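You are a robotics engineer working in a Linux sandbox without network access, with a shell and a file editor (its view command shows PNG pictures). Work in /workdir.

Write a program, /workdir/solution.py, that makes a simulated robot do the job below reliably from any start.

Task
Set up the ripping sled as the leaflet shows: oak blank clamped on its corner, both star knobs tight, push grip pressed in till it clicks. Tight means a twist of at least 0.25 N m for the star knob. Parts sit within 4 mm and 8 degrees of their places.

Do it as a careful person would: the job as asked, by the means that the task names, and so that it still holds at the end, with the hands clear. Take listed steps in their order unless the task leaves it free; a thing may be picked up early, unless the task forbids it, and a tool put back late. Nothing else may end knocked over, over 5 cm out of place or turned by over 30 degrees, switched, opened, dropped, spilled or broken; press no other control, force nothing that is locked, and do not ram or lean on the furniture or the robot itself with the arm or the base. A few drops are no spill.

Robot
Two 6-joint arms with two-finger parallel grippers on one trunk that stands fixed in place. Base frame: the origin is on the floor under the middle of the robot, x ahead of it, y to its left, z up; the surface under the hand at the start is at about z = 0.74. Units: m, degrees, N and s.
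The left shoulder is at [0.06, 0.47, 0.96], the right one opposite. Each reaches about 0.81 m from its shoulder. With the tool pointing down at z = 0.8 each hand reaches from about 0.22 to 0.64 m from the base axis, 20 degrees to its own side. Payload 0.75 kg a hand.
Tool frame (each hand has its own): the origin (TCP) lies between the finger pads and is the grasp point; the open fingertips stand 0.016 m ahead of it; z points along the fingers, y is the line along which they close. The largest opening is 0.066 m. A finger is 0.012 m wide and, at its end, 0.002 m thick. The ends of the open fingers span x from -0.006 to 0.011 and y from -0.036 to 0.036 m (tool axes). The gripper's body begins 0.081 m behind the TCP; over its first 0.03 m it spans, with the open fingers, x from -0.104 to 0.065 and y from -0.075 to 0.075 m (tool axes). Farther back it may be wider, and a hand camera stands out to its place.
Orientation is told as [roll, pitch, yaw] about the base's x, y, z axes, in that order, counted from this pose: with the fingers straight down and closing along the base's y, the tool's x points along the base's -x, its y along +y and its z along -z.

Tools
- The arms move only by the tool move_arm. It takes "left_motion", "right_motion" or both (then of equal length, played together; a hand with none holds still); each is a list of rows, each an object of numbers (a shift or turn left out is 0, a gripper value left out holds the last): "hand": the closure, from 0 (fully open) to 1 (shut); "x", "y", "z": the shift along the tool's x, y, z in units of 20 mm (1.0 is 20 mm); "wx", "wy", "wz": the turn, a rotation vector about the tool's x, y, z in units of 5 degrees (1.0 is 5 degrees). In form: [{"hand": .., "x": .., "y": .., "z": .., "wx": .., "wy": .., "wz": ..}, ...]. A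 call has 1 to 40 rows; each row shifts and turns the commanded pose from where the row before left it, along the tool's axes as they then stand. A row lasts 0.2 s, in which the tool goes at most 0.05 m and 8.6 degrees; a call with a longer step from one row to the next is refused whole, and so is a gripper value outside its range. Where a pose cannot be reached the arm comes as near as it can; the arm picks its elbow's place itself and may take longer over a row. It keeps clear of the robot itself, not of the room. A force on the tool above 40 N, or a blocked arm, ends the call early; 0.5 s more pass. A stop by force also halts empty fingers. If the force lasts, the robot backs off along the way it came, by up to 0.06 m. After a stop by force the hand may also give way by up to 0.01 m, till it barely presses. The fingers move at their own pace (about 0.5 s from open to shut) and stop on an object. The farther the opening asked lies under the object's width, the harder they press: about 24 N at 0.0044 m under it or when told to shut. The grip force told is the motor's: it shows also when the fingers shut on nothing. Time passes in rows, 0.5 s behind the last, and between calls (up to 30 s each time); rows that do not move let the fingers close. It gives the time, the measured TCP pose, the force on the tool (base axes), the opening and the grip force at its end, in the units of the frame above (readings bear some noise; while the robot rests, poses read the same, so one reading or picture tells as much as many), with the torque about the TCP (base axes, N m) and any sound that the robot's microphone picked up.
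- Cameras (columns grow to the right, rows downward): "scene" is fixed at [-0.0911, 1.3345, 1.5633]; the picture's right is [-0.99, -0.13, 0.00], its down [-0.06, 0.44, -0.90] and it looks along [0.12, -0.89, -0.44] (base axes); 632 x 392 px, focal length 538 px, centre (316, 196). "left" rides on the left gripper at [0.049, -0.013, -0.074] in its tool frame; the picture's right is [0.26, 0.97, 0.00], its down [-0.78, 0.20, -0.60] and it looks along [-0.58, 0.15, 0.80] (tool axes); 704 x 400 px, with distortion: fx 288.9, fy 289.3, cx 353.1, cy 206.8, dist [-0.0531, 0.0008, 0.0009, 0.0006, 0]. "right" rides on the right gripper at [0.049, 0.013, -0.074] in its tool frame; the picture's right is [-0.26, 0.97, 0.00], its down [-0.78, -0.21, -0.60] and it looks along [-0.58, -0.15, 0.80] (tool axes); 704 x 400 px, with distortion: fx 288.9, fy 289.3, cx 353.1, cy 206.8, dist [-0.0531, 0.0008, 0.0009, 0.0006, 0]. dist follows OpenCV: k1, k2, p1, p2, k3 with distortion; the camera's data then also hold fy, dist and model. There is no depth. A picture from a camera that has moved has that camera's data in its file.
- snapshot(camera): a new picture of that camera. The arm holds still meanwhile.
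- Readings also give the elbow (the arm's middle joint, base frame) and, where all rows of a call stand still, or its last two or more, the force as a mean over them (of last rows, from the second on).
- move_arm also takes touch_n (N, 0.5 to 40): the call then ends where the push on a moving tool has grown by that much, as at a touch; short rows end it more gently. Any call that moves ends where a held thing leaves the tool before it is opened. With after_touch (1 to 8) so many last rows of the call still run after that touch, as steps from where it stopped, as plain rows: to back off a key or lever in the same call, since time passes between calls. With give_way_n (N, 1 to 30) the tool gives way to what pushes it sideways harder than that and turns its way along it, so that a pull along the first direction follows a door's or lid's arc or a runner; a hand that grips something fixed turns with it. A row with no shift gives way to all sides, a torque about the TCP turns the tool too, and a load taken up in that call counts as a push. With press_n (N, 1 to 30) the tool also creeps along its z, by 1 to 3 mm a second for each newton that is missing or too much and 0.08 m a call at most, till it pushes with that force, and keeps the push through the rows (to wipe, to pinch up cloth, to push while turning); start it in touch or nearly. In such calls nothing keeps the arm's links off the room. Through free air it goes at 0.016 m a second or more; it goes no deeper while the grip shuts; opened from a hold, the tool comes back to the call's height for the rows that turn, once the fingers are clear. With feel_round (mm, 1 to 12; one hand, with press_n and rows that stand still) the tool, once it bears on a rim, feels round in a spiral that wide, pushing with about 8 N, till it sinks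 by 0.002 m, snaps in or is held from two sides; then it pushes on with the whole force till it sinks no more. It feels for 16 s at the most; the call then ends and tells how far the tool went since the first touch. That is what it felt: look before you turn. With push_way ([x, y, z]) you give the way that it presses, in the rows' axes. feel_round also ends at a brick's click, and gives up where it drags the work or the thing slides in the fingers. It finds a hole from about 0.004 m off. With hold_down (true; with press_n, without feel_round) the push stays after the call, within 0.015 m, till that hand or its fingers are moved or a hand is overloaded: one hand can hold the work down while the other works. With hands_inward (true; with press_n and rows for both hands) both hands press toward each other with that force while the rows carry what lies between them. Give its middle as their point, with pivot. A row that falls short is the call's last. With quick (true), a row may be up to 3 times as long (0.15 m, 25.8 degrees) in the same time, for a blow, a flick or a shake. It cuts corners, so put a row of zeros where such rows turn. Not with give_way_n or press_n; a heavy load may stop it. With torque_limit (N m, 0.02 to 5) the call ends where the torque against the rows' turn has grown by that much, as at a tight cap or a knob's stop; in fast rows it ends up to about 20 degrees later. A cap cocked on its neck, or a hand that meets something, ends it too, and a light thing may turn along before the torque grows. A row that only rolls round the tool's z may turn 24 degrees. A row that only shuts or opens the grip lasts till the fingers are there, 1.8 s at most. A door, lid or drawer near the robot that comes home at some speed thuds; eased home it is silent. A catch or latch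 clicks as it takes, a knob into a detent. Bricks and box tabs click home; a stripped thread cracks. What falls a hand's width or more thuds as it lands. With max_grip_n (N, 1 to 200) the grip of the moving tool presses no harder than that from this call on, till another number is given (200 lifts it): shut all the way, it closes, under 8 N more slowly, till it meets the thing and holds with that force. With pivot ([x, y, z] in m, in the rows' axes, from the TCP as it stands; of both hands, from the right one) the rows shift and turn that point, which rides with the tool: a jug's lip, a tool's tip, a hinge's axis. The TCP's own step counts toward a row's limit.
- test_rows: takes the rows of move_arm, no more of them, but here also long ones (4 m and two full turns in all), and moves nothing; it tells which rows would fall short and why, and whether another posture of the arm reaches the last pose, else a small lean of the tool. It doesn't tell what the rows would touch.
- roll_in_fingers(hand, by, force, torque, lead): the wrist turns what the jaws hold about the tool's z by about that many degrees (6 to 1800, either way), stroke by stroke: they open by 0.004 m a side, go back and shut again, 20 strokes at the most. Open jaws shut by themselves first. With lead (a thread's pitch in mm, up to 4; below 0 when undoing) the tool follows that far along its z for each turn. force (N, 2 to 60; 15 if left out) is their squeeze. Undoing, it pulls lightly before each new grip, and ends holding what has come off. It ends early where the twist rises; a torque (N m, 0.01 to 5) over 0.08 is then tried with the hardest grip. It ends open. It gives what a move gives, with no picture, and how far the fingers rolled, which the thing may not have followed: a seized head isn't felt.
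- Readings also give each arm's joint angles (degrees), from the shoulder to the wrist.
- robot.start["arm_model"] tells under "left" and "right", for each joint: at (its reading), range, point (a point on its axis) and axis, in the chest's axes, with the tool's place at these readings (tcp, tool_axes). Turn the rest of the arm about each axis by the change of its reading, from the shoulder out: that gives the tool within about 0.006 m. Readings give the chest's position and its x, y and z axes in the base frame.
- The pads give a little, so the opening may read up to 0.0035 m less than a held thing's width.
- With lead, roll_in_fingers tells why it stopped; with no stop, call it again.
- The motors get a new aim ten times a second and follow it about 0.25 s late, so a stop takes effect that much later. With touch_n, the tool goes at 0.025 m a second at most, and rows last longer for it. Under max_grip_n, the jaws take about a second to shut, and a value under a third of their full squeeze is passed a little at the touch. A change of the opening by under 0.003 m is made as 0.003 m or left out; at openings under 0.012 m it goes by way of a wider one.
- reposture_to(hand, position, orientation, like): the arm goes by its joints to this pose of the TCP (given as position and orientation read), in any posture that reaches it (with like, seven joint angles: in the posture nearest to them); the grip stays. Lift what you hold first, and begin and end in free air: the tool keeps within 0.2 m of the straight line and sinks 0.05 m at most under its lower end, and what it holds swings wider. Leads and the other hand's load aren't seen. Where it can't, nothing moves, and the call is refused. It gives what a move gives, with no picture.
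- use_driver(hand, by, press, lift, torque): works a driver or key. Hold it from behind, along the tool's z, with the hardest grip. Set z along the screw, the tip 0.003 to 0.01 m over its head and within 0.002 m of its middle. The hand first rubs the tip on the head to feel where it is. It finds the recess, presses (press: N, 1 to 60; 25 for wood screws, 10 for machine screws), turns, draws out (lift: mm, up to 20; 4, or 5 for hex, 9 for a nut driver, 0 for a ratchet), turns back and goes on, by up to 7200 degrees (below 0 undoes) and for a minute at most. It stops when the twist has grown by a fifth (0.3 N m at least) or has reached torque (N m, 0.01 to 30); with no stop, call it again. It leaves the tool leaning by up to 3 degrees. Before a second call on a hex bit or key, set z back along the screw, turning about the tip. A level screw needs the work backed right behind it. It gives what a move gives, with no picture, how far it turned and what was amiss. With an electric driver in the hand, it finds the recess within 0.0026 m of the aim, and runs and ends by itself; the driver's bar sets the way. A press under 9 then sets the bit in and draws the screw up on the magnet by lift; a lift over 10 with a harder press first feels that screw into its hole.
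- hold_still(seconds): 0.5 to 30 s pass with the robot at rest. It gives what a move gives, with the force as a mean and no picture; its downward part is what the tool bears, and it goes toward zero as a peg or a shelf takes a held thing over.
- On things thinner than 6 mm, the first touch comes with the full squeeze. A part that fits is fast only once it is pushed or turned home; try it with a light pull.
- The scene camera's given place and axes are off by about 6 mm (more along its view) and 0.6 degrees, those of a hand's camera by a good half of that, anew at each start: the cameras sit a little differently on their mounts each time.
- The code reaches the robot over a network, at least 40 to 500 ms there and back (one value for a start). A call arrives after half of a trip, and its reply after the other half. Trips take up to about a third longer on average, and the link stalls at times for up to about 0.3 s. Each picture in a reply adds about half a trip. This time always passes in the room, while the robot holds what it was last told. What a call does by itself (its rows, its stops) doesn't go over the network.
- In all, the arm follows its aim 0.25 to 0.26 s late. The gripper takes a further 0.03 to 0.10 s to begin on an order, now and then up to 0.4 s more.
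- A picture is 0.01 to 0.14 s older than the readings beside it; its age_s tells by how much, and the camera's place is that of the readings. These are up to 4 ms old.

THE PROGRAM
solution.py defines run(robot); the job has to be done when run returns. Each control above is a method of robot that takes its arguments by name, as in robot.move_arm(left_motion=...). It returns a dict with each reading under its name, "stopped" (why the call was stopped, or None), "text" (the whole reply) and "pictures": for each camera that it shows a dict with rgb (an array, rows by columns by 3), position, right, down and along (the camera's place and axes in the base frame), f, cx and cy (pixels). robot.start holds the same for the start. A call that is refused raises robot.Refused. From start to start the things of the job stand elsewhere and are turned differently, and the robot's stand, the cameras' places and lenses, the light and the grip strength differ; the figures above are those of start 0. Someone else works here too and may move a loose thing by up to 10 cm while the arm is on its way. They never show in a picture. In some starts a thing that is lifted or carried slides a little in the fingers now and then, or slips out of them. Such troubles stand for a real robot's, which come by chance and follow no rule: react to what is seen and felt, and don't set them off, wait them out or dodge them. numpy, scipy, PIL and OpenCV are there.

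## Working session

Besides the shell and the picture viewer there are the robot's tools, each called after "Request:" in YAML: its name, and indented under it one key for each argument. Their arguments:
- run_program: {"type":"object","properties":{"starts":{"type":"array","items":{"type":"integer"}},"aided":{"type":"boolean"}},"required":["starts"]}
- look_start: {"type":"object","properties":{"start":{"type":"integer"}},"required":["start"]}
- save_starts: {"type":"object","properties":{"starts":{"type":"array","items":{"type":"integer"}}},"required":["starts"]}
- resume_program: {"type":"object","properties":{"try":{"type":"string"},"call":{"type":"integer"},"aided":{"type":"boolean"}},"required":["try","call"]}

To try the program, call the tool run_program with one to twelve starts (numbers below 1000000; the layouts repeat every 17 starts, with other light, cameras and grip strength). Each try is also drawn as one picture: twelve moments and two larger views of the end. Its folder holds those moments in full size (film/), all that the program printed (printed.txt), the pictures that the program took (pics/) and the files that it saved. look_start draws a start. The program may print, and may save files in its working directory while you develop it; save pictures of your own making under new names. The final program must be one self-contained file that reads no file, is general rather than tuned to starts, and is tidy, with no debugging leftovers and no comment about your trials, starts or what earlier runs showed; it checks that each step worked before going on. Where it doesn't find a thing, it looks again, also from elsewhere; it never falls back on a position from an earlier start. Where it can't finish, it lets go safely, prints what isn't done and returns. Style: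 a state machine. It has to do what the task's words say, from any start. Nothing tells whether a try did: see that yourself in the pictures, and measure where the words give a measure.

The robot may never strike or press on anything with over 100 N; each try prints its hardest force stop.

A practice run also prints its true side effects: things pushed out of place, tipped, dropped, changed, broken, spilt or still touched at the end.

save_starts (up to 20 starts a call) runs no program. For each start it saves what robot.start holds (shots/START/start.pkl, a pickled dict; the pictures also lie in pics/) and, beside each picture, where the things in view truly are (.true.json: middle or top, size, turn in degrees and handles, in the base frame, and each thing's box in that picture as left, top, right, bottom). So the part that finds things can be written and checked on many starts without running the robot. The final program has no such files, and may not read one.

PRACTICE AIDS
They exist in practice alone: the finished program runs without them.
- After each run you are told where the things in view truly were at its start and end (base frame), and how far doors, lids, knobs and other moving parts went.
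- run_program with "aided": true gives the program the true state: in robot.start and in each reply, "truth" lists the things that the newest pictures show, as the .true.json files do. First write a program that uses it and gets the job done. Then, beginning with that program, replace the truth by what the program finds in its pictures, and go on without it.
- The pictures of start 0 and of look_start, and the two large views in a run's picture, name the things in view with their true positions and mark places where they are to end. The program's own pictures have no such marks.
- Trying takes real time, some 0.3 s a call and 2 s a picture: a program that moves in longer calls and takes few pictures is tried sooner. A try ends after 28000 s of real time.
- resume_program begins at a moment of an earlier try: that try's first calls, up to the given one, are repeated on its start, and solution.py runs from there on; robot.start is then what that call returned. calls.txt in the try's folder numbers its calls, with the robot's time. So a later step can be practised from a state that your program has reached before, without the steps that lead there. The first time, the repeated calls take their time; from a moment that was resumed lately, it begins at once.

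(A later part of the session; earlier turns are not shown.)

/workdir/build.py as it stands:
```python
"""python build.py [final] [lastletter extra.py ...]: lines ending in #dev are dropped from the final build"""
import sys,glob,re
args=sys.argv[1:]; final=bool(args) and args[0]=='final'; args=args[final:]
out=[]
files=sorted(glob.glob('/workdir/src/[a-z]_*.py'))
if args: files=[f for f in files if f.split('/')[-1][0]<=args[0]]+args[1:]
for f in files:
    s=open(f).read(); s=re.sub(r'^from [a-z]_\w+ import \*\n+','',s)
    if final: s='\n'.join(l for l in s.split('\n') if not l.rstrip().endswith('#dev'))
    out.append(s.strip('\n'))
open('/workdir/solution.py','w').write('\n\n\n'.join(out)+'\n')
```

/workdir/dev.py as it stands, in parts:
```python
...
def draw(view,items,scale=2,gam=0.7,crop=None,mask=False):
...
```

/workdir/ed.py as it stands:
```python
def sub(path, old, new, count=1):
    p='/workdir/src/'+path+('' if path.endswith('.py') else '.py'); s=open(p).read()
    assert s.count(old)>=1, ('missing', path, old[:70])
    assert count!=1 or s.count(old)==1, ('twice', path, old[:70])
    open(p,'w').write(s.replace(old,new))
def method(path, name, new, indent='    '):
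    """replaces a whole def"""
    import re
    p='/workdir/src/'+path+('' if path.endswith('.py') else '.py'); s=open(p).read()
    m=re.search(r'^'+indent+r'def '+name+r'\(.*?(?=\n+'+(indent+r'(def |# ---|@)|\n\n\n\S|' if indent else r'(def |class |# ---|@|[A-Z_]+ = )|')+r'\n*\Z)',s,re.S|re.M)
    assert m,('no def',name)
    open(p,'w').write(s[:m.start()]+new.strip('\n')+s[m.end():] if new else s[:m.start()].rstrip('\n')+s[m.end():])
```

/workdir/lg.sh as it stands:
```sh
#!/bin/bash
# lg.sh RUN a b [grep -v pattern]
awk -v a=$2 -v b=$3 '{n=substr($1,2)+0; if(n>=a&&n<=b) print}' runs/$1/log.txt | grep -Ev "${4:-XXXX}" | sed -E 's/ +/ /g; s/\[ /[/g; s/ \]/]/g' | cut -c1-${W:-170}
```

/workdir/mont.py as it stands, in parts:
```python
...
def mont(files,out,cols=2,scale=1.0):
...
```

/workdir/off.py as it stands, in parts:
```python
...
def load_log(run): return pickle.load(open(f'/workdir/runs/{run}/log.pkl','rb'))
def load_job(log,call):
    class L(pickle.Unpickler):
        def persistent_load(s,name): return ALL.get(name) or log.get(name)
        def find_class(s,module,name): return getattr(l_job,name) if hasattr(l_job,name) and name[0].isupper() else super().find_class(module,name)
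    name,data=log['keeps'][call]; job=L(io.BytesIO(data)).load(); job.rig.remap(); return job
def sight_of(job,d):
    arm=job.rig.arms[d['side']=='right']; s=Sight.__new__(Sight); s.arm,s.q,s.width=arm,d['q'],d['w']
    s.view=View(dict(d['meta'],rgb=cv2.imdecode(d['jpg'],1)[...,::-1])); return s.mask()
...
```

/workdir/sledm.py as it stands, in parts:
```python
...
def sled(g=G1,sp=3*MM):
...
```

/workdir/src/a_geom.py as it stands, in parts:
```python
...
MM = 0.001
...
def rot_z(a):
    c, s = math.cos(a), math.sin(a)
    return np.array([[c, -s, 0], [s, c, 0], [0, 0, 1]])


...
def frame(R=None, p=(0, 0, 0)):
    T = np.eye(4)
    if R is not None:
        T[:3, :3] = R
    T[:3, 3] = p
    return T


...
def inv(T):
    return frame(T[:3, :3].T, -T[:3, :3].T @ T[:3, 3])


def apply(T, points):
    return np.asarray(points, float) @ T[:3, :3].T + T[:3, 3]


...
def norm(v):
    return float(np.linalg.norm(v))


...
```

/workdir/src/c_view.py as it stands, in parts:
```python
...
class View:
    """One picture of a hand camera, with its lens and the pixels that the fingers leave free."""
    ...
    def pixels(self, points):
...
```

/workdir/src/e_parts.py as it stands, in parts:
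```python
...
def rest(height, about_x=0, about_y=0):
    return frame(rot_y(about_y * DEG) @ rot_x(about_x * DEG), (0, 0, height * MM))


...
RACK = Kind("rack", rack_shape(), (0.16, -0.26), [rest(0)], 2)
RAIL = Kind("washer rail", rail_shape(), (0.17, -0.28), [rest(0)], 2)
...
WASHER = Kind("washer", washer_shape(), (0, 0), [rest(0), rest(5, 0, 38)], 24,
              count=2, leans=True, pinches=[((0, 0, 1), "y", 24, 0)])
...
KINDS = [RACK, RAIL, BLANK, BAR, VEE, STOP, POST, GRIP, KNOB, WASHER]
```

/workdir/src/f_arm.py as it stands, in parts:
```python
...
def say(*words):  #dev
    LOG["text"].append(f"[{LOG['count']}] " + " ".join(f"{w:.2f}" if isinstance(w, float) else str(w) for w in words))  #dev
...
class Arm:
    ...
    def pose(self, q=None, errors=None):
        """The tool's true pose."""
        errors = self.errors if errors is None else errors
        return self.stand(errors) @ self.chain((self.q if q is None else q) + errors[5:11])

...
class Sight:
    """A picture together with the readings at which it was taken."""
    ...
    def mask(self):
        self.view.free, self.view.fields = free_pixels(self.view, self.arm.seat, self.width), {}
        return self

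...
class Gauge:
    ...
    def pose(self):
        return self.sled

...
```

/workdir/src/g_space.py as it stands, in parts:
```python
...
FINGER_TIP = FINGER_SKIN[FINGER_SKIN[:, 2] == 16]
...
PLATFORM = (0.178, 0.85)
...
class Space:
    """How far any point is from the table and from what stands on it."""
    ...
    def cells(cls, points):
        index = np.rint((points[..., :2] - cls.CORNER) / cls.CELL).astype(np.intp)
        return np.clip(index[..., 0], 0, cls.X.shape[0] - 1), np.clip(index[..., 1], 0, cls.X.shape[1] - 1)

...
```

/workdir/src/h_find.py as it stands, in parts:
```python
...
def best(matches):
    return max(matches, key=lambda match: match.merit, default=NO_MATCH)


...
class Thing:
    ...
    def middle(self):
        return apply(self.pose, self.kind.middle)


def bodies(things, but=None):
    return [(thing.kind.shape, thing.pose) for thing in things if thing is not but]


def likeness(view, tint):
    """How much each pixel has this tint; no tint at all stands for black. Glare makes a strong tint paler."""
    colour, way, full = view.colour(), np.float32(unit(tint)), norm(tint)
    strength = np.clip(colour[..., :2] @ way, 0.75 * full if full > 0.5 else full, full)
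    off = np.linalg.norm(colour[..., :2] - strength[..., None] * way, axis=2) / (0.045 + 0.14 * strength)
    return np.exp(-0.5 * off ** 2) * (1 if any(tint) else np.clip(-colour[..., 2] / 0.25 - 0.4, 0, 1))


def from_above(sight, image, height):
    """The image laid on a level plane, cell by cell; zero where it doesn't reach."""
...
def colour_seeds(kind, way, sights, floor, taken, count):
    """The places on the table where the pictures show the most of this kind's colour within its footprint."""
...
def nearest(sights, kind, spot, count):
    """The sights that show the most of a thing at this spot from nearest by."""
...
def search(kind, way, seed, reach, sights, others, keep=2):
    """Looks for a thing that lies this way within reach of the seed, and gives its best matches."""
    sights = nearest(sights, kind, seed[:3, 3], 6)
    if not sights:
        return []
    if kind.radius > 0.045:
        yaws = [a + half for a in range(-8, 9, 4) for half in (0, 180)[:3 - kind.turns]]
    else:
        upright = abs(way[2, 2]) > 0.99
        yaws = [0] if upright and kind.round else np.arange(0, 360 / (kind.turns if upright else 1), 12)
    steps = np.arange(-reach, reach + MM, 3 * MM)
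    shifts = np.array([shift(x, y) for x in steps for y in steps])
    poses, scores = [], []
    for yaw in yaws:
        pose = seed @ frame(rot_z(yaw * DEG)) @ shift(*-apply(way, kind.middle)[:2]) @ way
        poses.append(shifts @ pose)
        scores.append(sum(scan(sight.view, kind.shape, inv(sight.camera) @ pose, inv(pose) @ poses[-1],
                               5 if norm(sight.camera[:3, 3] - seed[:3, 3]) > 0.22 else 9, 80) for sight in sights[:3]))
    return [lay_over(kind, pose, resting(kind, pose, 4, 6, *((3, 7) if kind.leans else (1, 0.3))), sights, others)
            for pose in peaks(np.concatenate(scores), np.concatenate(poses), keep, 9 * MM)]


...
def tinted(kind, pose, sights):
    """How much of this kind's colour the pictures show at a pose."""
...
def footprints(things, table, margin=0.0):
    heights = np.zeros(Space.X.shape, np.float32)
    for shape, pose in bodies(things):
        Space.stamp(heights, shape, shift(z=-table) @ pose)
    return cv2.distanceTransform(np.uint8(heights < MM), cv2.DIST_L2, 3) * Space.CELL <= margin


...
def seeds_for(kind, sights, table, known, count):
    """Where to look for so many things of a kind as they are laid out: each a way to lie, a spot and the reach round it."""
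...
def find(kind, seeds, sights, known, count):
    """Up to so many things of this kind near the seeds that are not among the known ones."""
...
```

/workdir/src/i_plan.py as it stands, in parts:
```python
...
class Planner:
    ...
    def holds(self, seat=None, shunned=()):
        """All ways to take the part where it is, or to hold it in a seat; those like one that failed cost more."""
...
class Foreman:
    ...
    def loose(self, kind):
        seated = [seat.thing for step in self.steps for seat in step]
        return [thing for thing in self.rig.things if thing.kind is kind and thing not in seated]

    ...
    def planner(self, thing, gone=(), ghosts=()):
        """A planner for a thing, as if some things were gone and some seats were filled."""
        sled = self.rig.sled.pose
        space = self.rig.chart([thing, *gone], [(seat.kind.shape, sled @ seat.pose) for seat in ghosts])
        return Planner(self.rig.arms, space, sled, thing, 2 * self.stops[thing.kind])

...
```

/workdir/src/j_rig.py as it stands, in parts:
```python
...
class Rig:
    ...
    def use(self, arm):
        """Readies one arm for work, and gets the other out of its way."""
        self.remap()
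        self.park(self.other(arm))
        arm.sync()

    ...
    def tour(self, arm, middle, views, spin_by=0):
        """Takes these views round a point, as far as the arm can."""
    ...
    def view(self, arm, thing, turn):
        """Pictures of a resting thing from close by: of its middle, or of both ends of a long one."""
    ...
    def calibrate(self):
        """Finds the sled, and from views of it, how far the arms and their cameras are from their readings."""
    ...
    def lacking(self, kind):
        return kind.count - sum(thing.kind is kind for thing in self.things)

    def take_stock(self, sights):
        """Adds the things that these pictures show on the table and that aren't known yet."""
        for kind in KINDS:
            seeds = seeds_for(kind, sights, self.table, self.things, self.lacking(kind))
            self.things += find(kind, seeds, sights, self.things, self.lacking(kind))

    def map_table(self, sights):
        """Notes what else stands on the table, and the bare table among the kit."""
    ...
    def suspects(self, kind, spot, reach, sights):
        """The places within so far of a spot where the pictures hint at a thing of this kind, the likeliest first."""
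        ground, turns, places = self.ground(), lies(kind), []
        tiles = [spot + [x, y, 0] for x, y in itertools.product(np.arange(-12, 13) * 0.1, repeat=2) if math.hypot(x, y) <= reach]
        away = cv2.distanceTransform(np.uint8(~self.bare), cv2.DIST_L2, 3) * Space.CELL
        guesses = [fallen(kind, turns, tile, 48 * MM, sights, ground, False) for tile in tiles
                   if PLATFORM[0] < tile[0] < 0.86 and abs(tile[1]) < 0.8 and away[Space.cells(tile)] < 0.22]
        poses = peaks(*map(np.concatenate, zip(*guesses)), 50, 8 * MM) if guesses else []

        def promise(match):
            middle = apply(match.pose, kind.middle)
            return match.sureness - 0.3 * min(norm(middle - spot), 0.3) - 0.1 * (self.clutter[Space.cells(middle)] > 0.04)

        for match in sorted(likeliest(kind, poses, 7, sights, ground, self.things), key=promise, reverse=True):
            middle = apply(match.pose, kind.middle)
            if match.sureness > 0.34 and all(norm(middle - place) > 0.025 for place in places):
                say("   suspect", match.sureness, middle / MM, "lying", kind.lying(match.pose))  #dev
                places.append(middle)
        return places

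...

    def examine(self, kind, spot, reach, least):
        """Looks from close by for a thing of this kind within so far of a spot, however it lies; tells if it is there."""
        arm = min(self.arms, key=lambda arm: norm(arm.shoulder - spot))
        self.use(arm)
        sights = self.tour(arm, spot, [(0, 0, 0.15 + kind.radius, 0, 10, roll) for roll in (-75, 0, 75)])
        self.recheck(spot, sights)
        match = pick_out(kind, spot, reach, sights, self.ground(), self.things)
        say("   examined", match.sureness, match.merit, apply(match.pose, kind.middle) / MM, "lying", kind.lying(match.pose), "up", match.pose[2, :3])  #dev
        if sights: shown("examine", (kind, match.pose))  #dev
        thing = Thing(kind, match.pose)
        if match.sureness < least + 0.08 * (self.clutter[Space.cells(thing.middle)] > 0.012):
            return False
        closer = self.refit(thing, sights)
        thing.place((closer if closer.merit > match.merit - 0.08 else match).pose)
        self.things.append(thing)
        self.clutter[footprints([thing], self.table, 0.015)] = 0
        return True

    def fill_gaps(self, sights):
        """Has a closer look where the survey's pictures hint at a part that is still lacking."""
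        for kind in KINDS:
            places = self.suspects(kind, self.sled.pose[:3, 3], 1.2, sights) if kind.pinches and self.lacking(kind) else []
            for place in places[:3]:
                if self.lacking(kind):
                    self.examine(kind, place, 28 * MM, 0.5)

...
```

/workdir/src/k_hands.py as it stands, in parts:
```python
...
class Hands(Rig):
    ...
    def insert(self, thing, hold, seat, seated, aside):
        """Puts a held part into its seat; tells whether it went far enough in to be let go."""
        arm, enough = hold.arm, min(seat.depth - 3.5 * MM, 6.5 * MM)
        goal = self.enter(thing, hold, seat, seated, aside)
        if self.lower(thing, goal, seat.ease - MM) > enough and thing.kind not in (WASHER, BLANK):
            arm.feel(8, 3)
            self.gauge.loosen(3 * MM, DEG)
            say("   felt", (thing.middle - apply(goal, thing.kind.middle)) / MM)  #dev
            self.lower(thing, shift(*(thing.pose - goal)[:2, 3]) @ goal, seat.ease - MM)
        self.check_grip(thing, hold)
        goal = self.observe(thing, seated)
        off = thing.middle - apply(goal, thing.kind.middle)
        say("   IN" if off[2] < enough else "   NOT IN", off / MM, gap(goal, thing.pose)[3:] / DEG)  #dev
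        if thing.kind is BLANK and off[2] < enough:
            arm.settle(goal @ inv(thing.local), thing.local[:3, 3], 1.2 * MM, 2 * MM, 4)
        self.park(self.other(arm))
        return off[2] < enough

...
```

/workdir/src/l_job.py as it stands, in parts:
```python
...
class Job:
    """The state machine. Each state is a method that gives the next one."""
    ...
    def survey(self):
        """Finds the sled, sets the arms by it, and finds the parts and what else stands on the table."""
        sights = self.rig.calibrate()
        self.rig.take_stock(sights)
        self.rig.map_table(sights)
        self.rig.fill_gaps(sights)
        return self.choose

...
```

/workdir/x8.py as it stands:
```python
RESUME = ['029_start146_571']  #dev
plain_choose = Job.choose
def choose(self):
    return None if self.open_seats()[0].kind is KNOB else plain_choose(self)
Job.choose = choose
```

View /workdir/v/a.png

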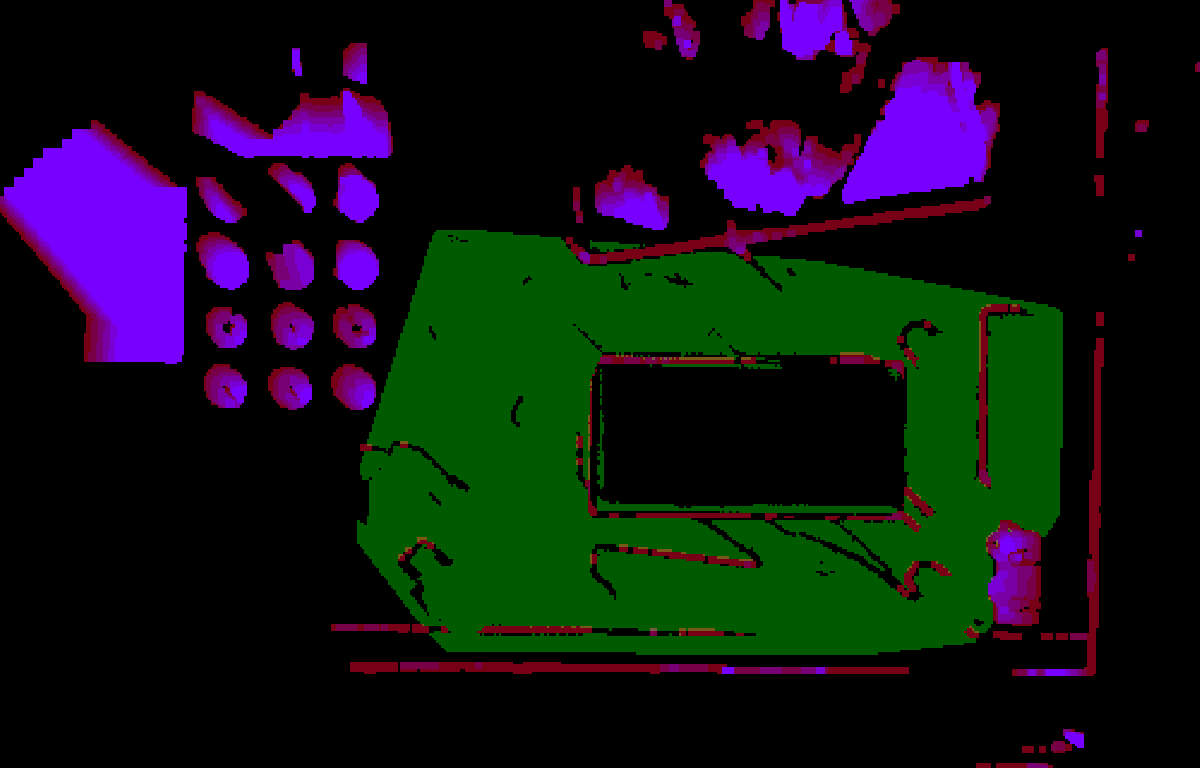

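```bash
cd /workdir && cat > e2.py <<'EOF'
from ed import *
sub('h_find', "    sights = nearest(sights, kind, seed[:3, 3], 6)\n", "    sights = nearest(sights, kind, seed[:3, 3], 3)\n")
sub('h_find', "else 9, 80) for sight in sights[:3]))", "else 9, 80) for sight in sights))")
sub('j_rig', """        \"\"\"Adds the things that these pictures show on the table and that aren't known yet.\"\"\"
        for kind in KINDS:
            seeds = seeds_for(kind, sights, self.table, self.things, self.lacking(kind))
            self.things += find(kind, seeds, sights, self.things, self.lacking(kind))
""", """        \"\"\"Adds the things that these pictures show on the table and that aren't known yet, and maps the rest.\"\"\"
        for kind in filter(self.lacking, KINDS):
            seeds = seeds_for(kind, sights, self.table, self.things, self.lacking(kind))
            self.things += find(kind, seeds, sights, self.things, self.lacking(kind))
        self.map_table(sights)
""")
sub('j_rig', """            middle = apply(match.pose, kind.middle)
            return match.sureness - 0.3 * min(norm(middle - spot), 0.3) - 0.1 * (self.clutter[Space.cells(middle)] > 0.04)
""", """            foreign = self.clutter[Space.cells(apply(match.pose, kind.cloud))].mean() > 0.015
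            return match.sureness - 0.3 * min(norm(apply(match.pose, kind.middle) - spot), 0.3) - 0.12 * foreign
""")
sub('j_rig', "if match.sureness > 0.34 and all(norm(middle - place) > 0.025 for place in places):", "if match.sureness > 0.34 and middle[0] > PLATFORM[0] + 0.02 and all(norm(middle - place) > 0.025 for place in places):")
sub('j_rig', """    def examine(self, kind, spot, reach, least):
        \"\"\"Looks from close by for a thing of this kind within so far of a spot, however it lies; tells if it is there.\"\"\"
        arm = min(self.arms, key=lambda arm: norm(arm.shoulder - spot))
        self.use(arm)
        sights = self.tour(arm, spot, [(0, 0, 0.15 + kind.radius, 0, 10, roll) for roll in (-75, 0, 75)])
""", """    def close_ups(self, kind, spot):
        \"\"\"Pictures of a spot, from as close by as suits a thing of this kind.\"\"\"
        arm = min(self.arms, key=lambda arm: norm(arm.shoulder - spot))
        self.use(arm)
        return self.tour(arm, spot, [(0, 0, 0.15 + kind.radius, 0, 10, roll) for roll in (-75, 0, 75)])

    def examine(self, kind, spot, reach, least):
        \"\"\"Looks from close by for a thing of this kind within so far of a spot, however it lies; tells if it is there.\"\"\"
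        sights = self.close_ups(kind, spot)
""")
sub('j_rig', """        \"\"\"Has a closer look where the survey's pictures hint at a part that is still lacking.\"\"\"
        for kind in KINDS:
""", """        \"\"\"Has a closer look where the survey's pictures hint at the washers' rail or a part that is still lacking.\"\"\"
        if self.lacking(WASHER):
            self.things = [thing for thing in self.things if thing.kind is not RAIL]
            places = self.suspects(RAIL, self.sled.pose[:3, 3], 1.2, sights)[:2]
            self.take_stock(sights + [sight for place in places for sight in self.close_ups(RAIL, place)])
        for kind in KINDS:
""")
sub('l_job', "        self.rig.map_table(sights)\n", "")
sub('k_hands', """        off = thing.middle - apply(goal, thing.kind.middle)
        say(""", """        off = thing.middle - apply(goal, thing.kind.middle)
        if thing.kind is WASHER and norm(off[:2]) < 1.3 * MM:
            # The fingertips reach lower than the washer, and come to rest on the bar first.
            enough = max(enough, thing.pose[2, 3] - apply(arm.pose(), FINGER_TIP * MM)[:, 2].min() + MM)
        say(""")
EOF
./py e2.py && ./py lint.py; grep -n "map_table\|take_stock" src/*.py; cat mkres.py
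```

```text
unused ['persistent_load', 'rebuild', 'persistent_id', 'os']
unknown attrs ['BINS', 'CELL', 'FAR', 'LAYER', 'LIFT', 'MOST_SEARCHES', 'MOST_STATES', 'MOST_STOPS', 'MOST_TROUBLES', 'SCATTER', 'X', '__dict__']
long lines []
src/j_rig.py:341:    def take_stock(self, sights):
src/j_rig.py:346:        self.map_table(sights)
src/j_rig.py:348:    def map_table(self, sights):
src/j_rig.py:425:            self.take_stock(sights + [sight for place in places for sight in self.close_ups(RAIL, place)])
src/l_job.py:55:        self.rig.take_stock(sights)
"""mkres.py RUN:call[:state] ... [-- extra code] -> x8.py, builds solution.py"""
import sys,pickle,os,re,subprocess
os.makedirs('v/ck',exist_ok=True); names=[]; args=sys.argv[1:]; extra=''
if '--' in args: extra=args[-1]; args=args[:args.index('--')]
for a in args:
    run,call,*state=a.split(':'); call=int(call); name=f'{run}_{call}'; names.append(name)
    log=pickle.load(open(f'runs/{run}/log.pkl','rb')); st,data=log['keeps'][call]
    line=[l for l in log['text'] if re.match(rf'\[{call}\] [A-Z_]+ t \d+',l)][-1]
    pickle.dump(dict(clutter=log['clutter'],bare=log['bare'],call=call,state=state[0] if state else st,data=data,clock=float(line.split()[-1])),open(f'v/ck/{name}.pkl','wb')); print(name,st,line)
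open('x8.py','w').write(f'RESUME = {names}  #dev\n{extra}\n')
subprocess.run(['python','build.py','z','x8.py'])
```

```bash
cd /workdir && cat > x11.py <<'EOF'
def survey(self):
    rig = self.rig
    sights = rig.calibrate()
    rig.take_stock(sights)
    rig.things = [t for t in rig.things if t.kind not in (RAIL, WASHER)]
    rig.map_table(sights)
    rig.fill_gaps(sights)
    say("END things", [(t.kind.name, (t.middle / MM).round().tolist()) for t in rig.things if t.kind in (RAIL, WASHER)])
    for t in self.foreman.loose(WASHER): say("END holds", len(self.foreman.planner(t).holds()))
    return None
Job.survey = survey
EOF
python build.py z x11.py
```

```text
(no output)
```

Request:
run_program:
  starts: [158,146]
  aided: true

```text
start 158: the program ran to its end; ended at 183 s after 76 calls; force stops 0; side effects: none; picture: runs/038_start158/film.png
truly, at the start (base frame, m): vee block middle [0.42, 0.288, 0.755], turned -92.0 degrees; end stop middle [0.63, 0.143, 0.766], turned 128.0 degrees; heel post middle [0.643, -0.132, 0.777], turned -36.0 degrees; clamp bar middle [0.535, 0.123, 0.748], turned 67.0 degrees; washer middle [0.322, -0.36, 0.753], turned -90.0 degrees; vee block middle [0.319, 0.221, 0.755], turned -48.0 degrees; end stop middle [0.414, 0.218, 0.766], turned -13.0 degrees; heel post middle [0.395, -0.276, 0.777], turned 38.0 degrees; clamp bar middle [0.632, 0.224, 0.748], turned -93.0 degrees; washer middle [0.37, -0.358, 0.753], turned -94.0 degrees; short oak blank middle [0.318, -0.071, 0.755], turned -96.0 degrees; star knob middle [0.322, -0.29, 0.751], turned 118.0 degrees; star knob middle [0.573, -0.28, 0.751], turned 8.0 degrees; push grip middle [0.631, 0.004, 0.755], turned 16.0 degrees; ripping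 sled middle [0.492, -0.075, 0.79], turned -90.0 degrees; rubber ring middle [0.538, 0.332, 0.744], turned -90.0 degrees
truly, at the end (base frame, m): vee block middle [0.42, 0.288, 0.755], turned -92.0 degrees; end stop middle [0.63, 0.143, 0.766], turned 128.0 degrees; heel post middle [0.643, -0.132, 0.777], turned -36.0 degrees; clamp bar middle [0.535, 0.123, 0.748], turned 67.0 degrees; washer middle [0.322, -0.36, 0.753], turned -90.0 degrees; vee block middle [0.319, 0.221, 0.755], turned -48.0 degrees; end stop middle [0.414, 0.218, 0.766], turned -13.0 degrees; heel post middle [0.395, -0.276, 0.777], turned 38.0 degrees; clamp bar middle [0.632, 0.224, 0.748], turned -93.0 degrees; washer middle [0.37, -0.358, 0.753], turned -94.0 degrees; short oak blank middle [0.318, -0.071, 0.755], turned -96.0 degrees; star knob middle [0.322, -0.29, 0.751], turned 118.0 degrees; star knob middle [0.573, -0.28, 0.751], turned 8.0 degrees; push grip middle [0.631, 0.004, 0.755], turned 16.0 degrees; rubber ring middle [0.538, 0.468, 0.744], turned -90.0 degrees; rubber ring middle [0.538, 0.4, 0.744], turned -90.0 degrees
Not done: vee block, vee block, end stop, end stop, push grip, heel post, heel post, blank, clamp bar, clamp bar, washer, washer, star knob, star knob (None)
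[75] END things [('washer rail', [345.0, -364.0, 743.0]), ('washer', [366.0, -362.0, 752.0]), ('washer', [317.0, -364.0, 752.0])]
[75] END holds 118
[75] END holds 102
[76] END cpu 57 t 183

start 146: the program ran to its end; ended at 233 s after 97 calls; force stops 0; side effects: none; picture: runs/038_start146/film.png
truly, at the start (base frame, m): vee block middle [0.302, 0.225, 0.755], turned 43.0 degrees; end stop middle [0.596, 0.093, 0.766], turned 131.0 degrees; heel post middle [0.432, -0.171, 0.777], turned -120.0 degrees; clamp bar middle [0.606, 0.21, 0.748], turned -167.0 degrees; washer middle [0.333, -0.259, 0.753], turned -89.0 degrees; vee block middle [0.503, 0.364, 0.755], turned -31.0 degrees; end stop middle [0.307, 0.41, 0.766], turned -154.0 degrees; heel post middle [0.694, -0.087, 0.777], turned 6.0 degrees; clamp bar middle [0.451, 0.259, 0.748], turned 97.0 degrees; washer middle [0.376, -0.254, 0.752], turned -92.0 degrees; short oak blank middle [0.368, 0.1, 0.755], turned 90.0 degrees; star knob middle [0.355, -0.195, 0.751], turned 154.0 degrees; star knob middle [0.507, -0.181, 0.751], turned -24.0 degrees; push grip middle [0.605, -0.197, 0.755], turned -109.0 degrees; ripping sled middle [0.492, 0.025, 0.79], turned -90.0 degrees; rubber ring middle [0.538, 0.432, 0.744], turned -90.0 degrees
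truly, at the end (base frame, m): vee block middle [0.302, 0.225, 0.755], turned 43.0 degrees; end stop middle [0.596, 0.093, 0.766], turned 131.0 degrees; heel post middle [0.432, -0.171, 0.777], turned -120.0 degrees; clamp bar middle [0.606, 0.21, 0.748], turned -167.0 degrees; vee block middle [0.503, 0.364, 0.755], turned -31.0 degrees; end stop middle [0.307, 0.41, 0.766], turned -154.0 degrees; heel post middle [0.694, -0.087, 0.777], turned 6.0 degrees; clamp bar middle [0.451, 0.259, 0.748], turned 97.0 degrees; washer middle [0.376, -0.254, 0.752], turned -92.0 degrees; short oak blank middle [0.368, 0.1, 0.755], turned 90.0 degrees; star knob middle [0.355, -0.195, 0.751], turned 154.0 degrees; star knob middle [0.507, -0.181, 0.751], turned -24.0 degrees; push grip middle [0.605, -0.197, 0.755], turned -109.0 degrees; rubber ring middle [0.538, 0.432, 0.744], turned -90.0 degrees; rubber ring middle [0.538, 0.5, 0.744], turned -90.0 degrees; rubber ring middle [0.538, 0.568, 0.744], turned -90.0 degrees
Not done: vee block, vee block, end stop, end stop, push grip, heel post, heel post, blank, clamp bar, clamp bar, washer, washer, star knob, star knob (None)
[96] END things []
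[97] END cpu 68 t 233
```

```bash
cd /workdir && W=150 ./lg.sh 038_start146 58 100 "sled|next" | head -60; W=150 ./lg.sh 038_start158 60 100 "sled|next" | tail -14
```

```text
[60] found rack 0.65 0.63 [805.1 499.3 750.1] lying 0
[60] found blank 0.77 0.70 [368.8 103. 756.6] lying 0
[60] found clamp bar 0.85 0.83 [450.6 262.8 749.7] lying 0
[60] found clamp bar 0.82 0.80 [606.4 214.8 749.7] lying 0
[60] found vee block 0.81 0.79 [502.2 368.1 757.] lying 0
[60] found vee block 0.79 0.77 [301.9 227.4 756.6] lying 0
[60] found end stop 0.80 0.79 [305.7 412.4 767.2] lying 0
[60] found end stop 0.67 0.64 [596.2 97.8 767.8] lying 0
[60] found heel post 0.79 0.75 [699. -82.6 778.6] lying 0
[60] found heel post 0.71 0.67 [434.5 -167.2 779.8] lying 0
[60] found push grip 0.61 0.58 [610.1 -193.5 754.5] lying 0
[60] found star knob 0.70 0.68 [508.8 -176.7 754.] lying 0
[60] found star knob 0.61 0.60 [357.6 -192.7 752.5] lying 0
[60] suspect 0.60821676 [353.8 -256.7 746.2] lying 0
[60] suspect 0.4122362 [834.6 65.5 753.3] lying 0
[60] suspect 0.3934927 [643.1 675. 752.] lying 0
[60] suspect 0.37 [610.8 642.9 748.] lying 0
[75] suspect 0.5635742 [531.4 573.9 746.] lying 0
[75] suspect 0.40542397 [731.3 568.2 742.2] lying 0
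[75] suspect 0.517591 [601.6 506.2 743.1] lying 1
[75] suspect 0.40 [804. 645.3 741.2] lying 0
[75] suspect 0.38 [675.6 592.1 751.6] lying 0
[75] suspect 0.49642164 [599.7 568.9 743.] lying 0
[75] suspect 0.47 [603. 437.8 741.5] lying 0
[75] suspect 0.45833498 [537.4 439.7 741.4] lying 0
[75] suspect 0.38194188 [681.6 443.4 745.] lying 0
[75] suspect 0.36426693 [679.1 519. 743.4] lying 0
[75] suspect 0.3505622 [338.7 -253.6 741.] lying 0
[75] suspect 0.34543818 [662.8 497.9 741.8] lying 0
[82] examined 0.38 0.43 [537.1 573. 742.1] lying 0 up [-0. -0.3 0.9]
[89] examined 0.19971174 0.26 [726.7 572.6 740.9] lying 0 up [-0.1 0.1 1.]
[96] examined 0.34176195 0.42 [596.3 503.9 744.3] lying 1 up [0.3 0.2 0.9]
[96] END things []
[97] END cpu 68 t 233
[60] found star knob 0.64 0.62 [569.9 -286.9 749.7] lying 0
[60] found star knob 0.64 0.62 [318.3 -293.6 751.2] lying 0
[60] found washer 0.78 0.77 [317.5 -363.2 752.9] lying 0
[60] found washer 0.72 0.69 [365. -362.1 753.4] lying 0
[60] suspect 0.48770726 [329.9 -363.6 744.] lying 0
[60] suspect 0.3689422 [813.7 341. 742.5] lying 0
[71] tight travel -13.35
[75] found washer rail 0.57 0.47 [345.1 -364.2 743.1] lying 0
[75] found washer 0.67 0.62 [365.6 -362.4 751.6] lying 0
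[75] found washer 0.67 0.60 [317.2 -363.7 751.8] lying 0
[75] END things [('washer rail', [345.0, -364.0, 743.0]), ('washer', [366.0, -362.0, 752.0]), ('washer', [317.0, -364.0, 752.0])]
[75] END holds 118
[75] END holds 102
[76] END cpu 57 t 183
```

```bash
cd /workdir && grep -E "rack|rail" runs/038_start146/log.txt runs/029_start146/log.txt; cat > t59.py <<'EOF'
from off import *
import h_find
run=sys.argv[1]; log=load_log(run); 
class A: pass
pics=[d for d in log['pics'] if d['n']<=60]
def so(d):
    s=Sight.__new__(Sight); arm=A(); arm.camera=lambda q,c=d['cam']:c; arm.seat=d['seat']; s.arm,s.q,s.width=arm,d['q'],d['w']
    s.view=View(dict(d['meta'],rgb=cv2.imdecode(d['jpg'],1)[...,::-1])); return s.mask()
keeps=sorted(log['keeps']); print(keeps)
job=load_job(load_log(sys.argv[2]),60); rig=job.rig
sights=[sight_of(job,d) for d in pics]
known=[rig.sled]
for kind in (RACK,RAIL):
    seeds=[(kind.rests[0],s,12*MM) for s in colour_seeds(kind,kind.rests[0],sights,rig.table,footprints(known,rig.table),12)]
    for w,s,r in seeds:
        ms=search(kind,w,s,r,sights,bodies(known)); print(kind.name,(s[:2,3]/MM).round(),[(round(float(m.sureness),2),(m.pose[:2,3]/MM).round().tolist(),round(float(tinted(kind,m.pose,sights)),2)) for m in ms])
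total=sum(from_above(sight, np.float32(np.dstack([likeness(sight.view, RACK.tint) * sight.view.free, sight.view.free])), rig.table+0.01) for sight in sights)
plan = total[..., 0] / (total[..., 1] + 0.4 + len(sights) / 12)
cv2.imwrite('v/a.png',cv2.resize(np.uint8(255*plan.clip(0,1))[::-1,::-1],None,fx=2,fy=2))
EOF
./py t59.py 038_start146 029_start146
```

```text
runs/038_start146/log.txt:[60] found rack 0.65 0.63 [805.1 499.3 750.1] lying 0
runs/038_start146/log.txt:[60]    next rack 0.69 0.56 [ 527.2 -255.9  751.8]
runs/029_start146/log.txt:[60] found rack 0.73 0.72 [ 528.2 -255.3  748.4] lying 0
runs/029_start146/log.txt:[60]    next rack 0.62 0.57 [805.9 501.3 747.1]
runs/029_start146/log.txt:[60] found washer rail 0.58 0.55 [ 355.2 -256.5  744.2] lying 0
runs/029_start146/log.txt:[60]    next washer rail 0.39 0.38 [807.9 458.4 744.4]
[0]
rack [ 528. -255.] [(0.59, [529.0, -255.0], 0.93), (0.59, [529.0, -255.0], 0.93)]
rack [ 575. -255.] [(0.29, [556.0, -255.0], 0.91), (0.21, [569.0, -255.0], 0.87)]
rack [ 480. -255.] [(0.34, [489.0, -255.0], 0.84), (0.33, [488.0, -255.0], 0.84)]
rack [795. 478.] [(0.61, [805.0, 502.0], 0.76), (0.33, [805.0, 484.0], 0.7)]
rack [ 435. -248.] [(0.31, [438.0, -256.0], 0.55), (0.32, [431.0, -257.0], 0.54)]
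rack [622. 702.] [(0.34, [622.0, 713.0], 0.77), (0.22, [609.0, 712.0], 0.82)]
rack [575. 702.] [(0.35, [587.0, 714.0], 0.88), (0.38, [587.0, 712.0], 0.88)]
rack [850. 102.] [(0.3, [870.0, 106.0], 0.49), (0.28, [866.0, 95.0], 0.57)]
rack [645. 632.] [(0.38, [655.0, 644.0], 0.84), (0.38, [655.0, 644.0], 0.84)]
rack [ 620. -253.] [(0.2, [609.0, -255.0], 0.51), (0.19, [617.0, -255.0], 0.49)]
rack [758. 448.] [(0.18, [751.0, 443.0], 0.52), (0.21, [767.0, 456.0], 0.65)]
rack [865. -78.] [(0.26, [873.0, -65.0], 0.59), (0.26, [871.0, -66.0], 0.59)]
washer rail [ 580. -255.] [(0.18, [579.0, -246.0], 0.87), (0.18, [567.0, -250.0], 0.94)]
washer rail [ 488. -258.] [(0.27, [484.0, -245.0], 0.8), (0.18, [501.0, -245.0], 0.81)]
washer rail [ 552. -255.] [(0.18, [567.0, -247.0], 0.87), (0.17, [556.0, -245.0], 0.87)]
washer rail [ 512. -255.] [(0.18, [501.0, -245.0], 0.82), (0.22, [513.0, -245.0], 0.81)]
washer rail [810. 460.] [(0.36, [808.0, 459.0], 0.85), (0.29, [807.0, 472.0], 0.87)]
washer rail [ 355. -255.] [(0.57, [355.0, -256.0], 0.52), (0.57, [355.0, -256.0], 0.52)]
washer rail [ 605. -260.] [(0.13, [591.0, -248.0], 0.88), (0.13, [592.0, -257.0], 0.92)]
washer rail [ 462. -255.] [(0.18, [484.0, -249.0], 0.83), (0.11, [462.0, -252.0], 0.69)]
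washer rail [810. 498.] [(0.28, [809.0, 495.0], 0.85), (0.31, [801.0, 494.0], 0.8)]
washer rail [615. 648.] [(0.34, [611.0, 645.0], 0.82), (0.34, [611.0, 657.0], 0.82)]
washer rail [590. 670.] [(0.36, [586.0, 671.0], 0.84), (0.32, [586.0, 682.0], 0.86)]
washer rail [ 328. -255.] [(0.31, [347.0, -256.0], 0.64), (0.25, [327.0, -256.0], 0.45)]
```

View /workdir/v/a.png

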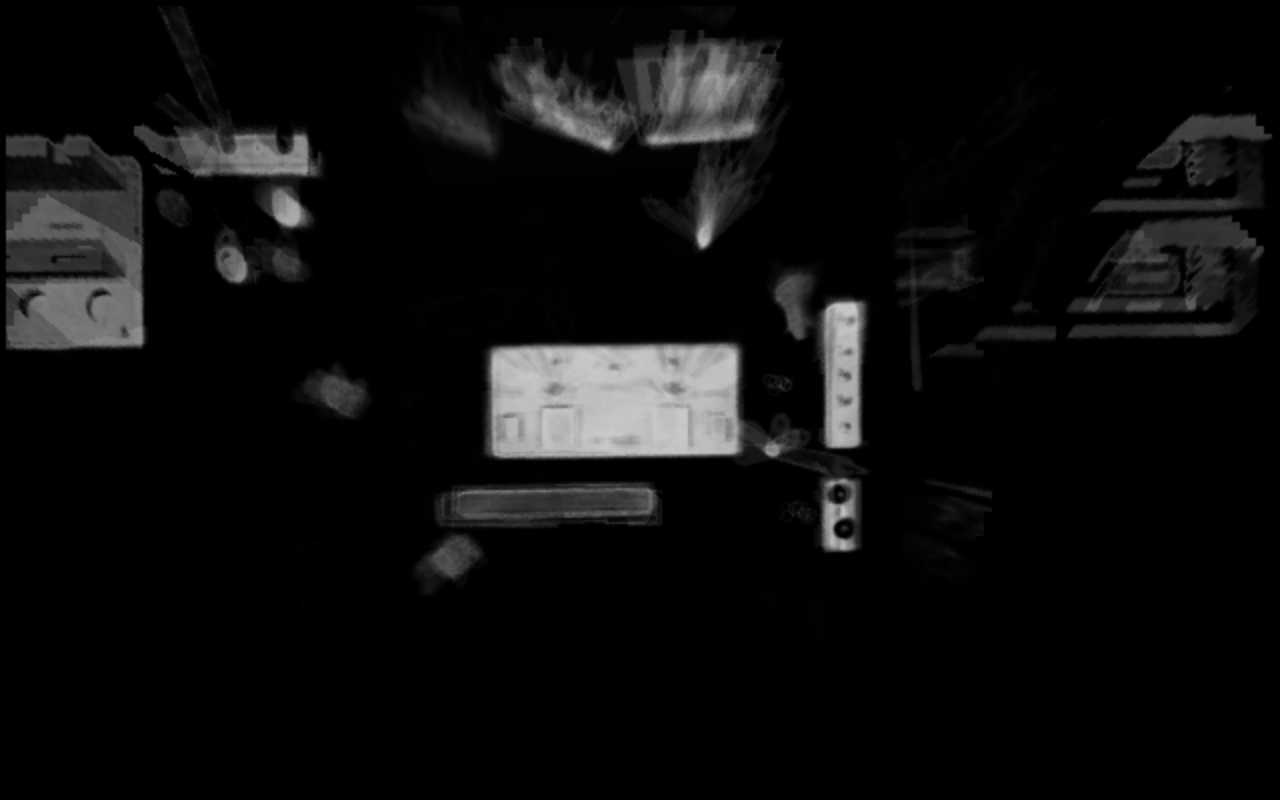

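```bash
cd /workdir && cat > t60.py <<'EOF'
from off import *
from dev import draw
ims=[]
for run,ref in (('038_start158','037_start158'),('038_start146','029_start146')):
    log=load_log(run); job=load_job(load_log(ref),60 if '146' in run else 71); rig=job.rig
    pics=[d for d in log['pics'] if 60<d['n']<=67]; S=[sight_of(job,d) for d in pics]
    spot=np.array([0.345,-0.364,rig.table]) if '158' in run else np.array([0.355,-0.2565,rig.table])
    for s,d in zip(S,pics):
        m=best(search(RAIL,RAIL.rests[0],frame(rot_z(0),spot),12*MM,[s],[])); print(run,d['n'],m.score,m.sureness,m.pose[:3,3]/MM,rig.table)
        uv=s.view.pixels(apply(inv(s.camera),spot[None]))[0].astype(int)
        x0,y0=max(uv[0]-95,0),max(uv[1]-95,0)
        ims.append(draw(s.view,[(RAIL.shape,inv(s.camera)@m.pose)],2.8,.65,(x0,y0,x0+190,y0+190)))
mont(ims,'v/a.png',3)
EOF
./py t60.py
```

```text
038_start158 63 0.6996108763901145 0.616011006624928 [ 345.25 -364.79  736.06] 0.7364500033659631
038_start158 65 0.6230961384980735 0.5136787800568304 [ 343.95 -364.73  735.87] 0.7364500033659631
038_start158 67 0.5796326700026827 0.5292864379540263 [ 343.05 -364.69  735.59] 0.7364500033659631
038_start146 63 0.7605488267333818 0.6934563997160723 [ 355.92 -256.83  738.22] 0.7388853073930489
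038_start146 65 0.6688685700031053 0.5976194179600027 [ 355.07 -256.19  738.04] 0.7388853073930489
038_start146 67 0.6107733184169943 0.5664221219270644 [ 354.22 -256.53  738.52] 0.7388853073930489
```

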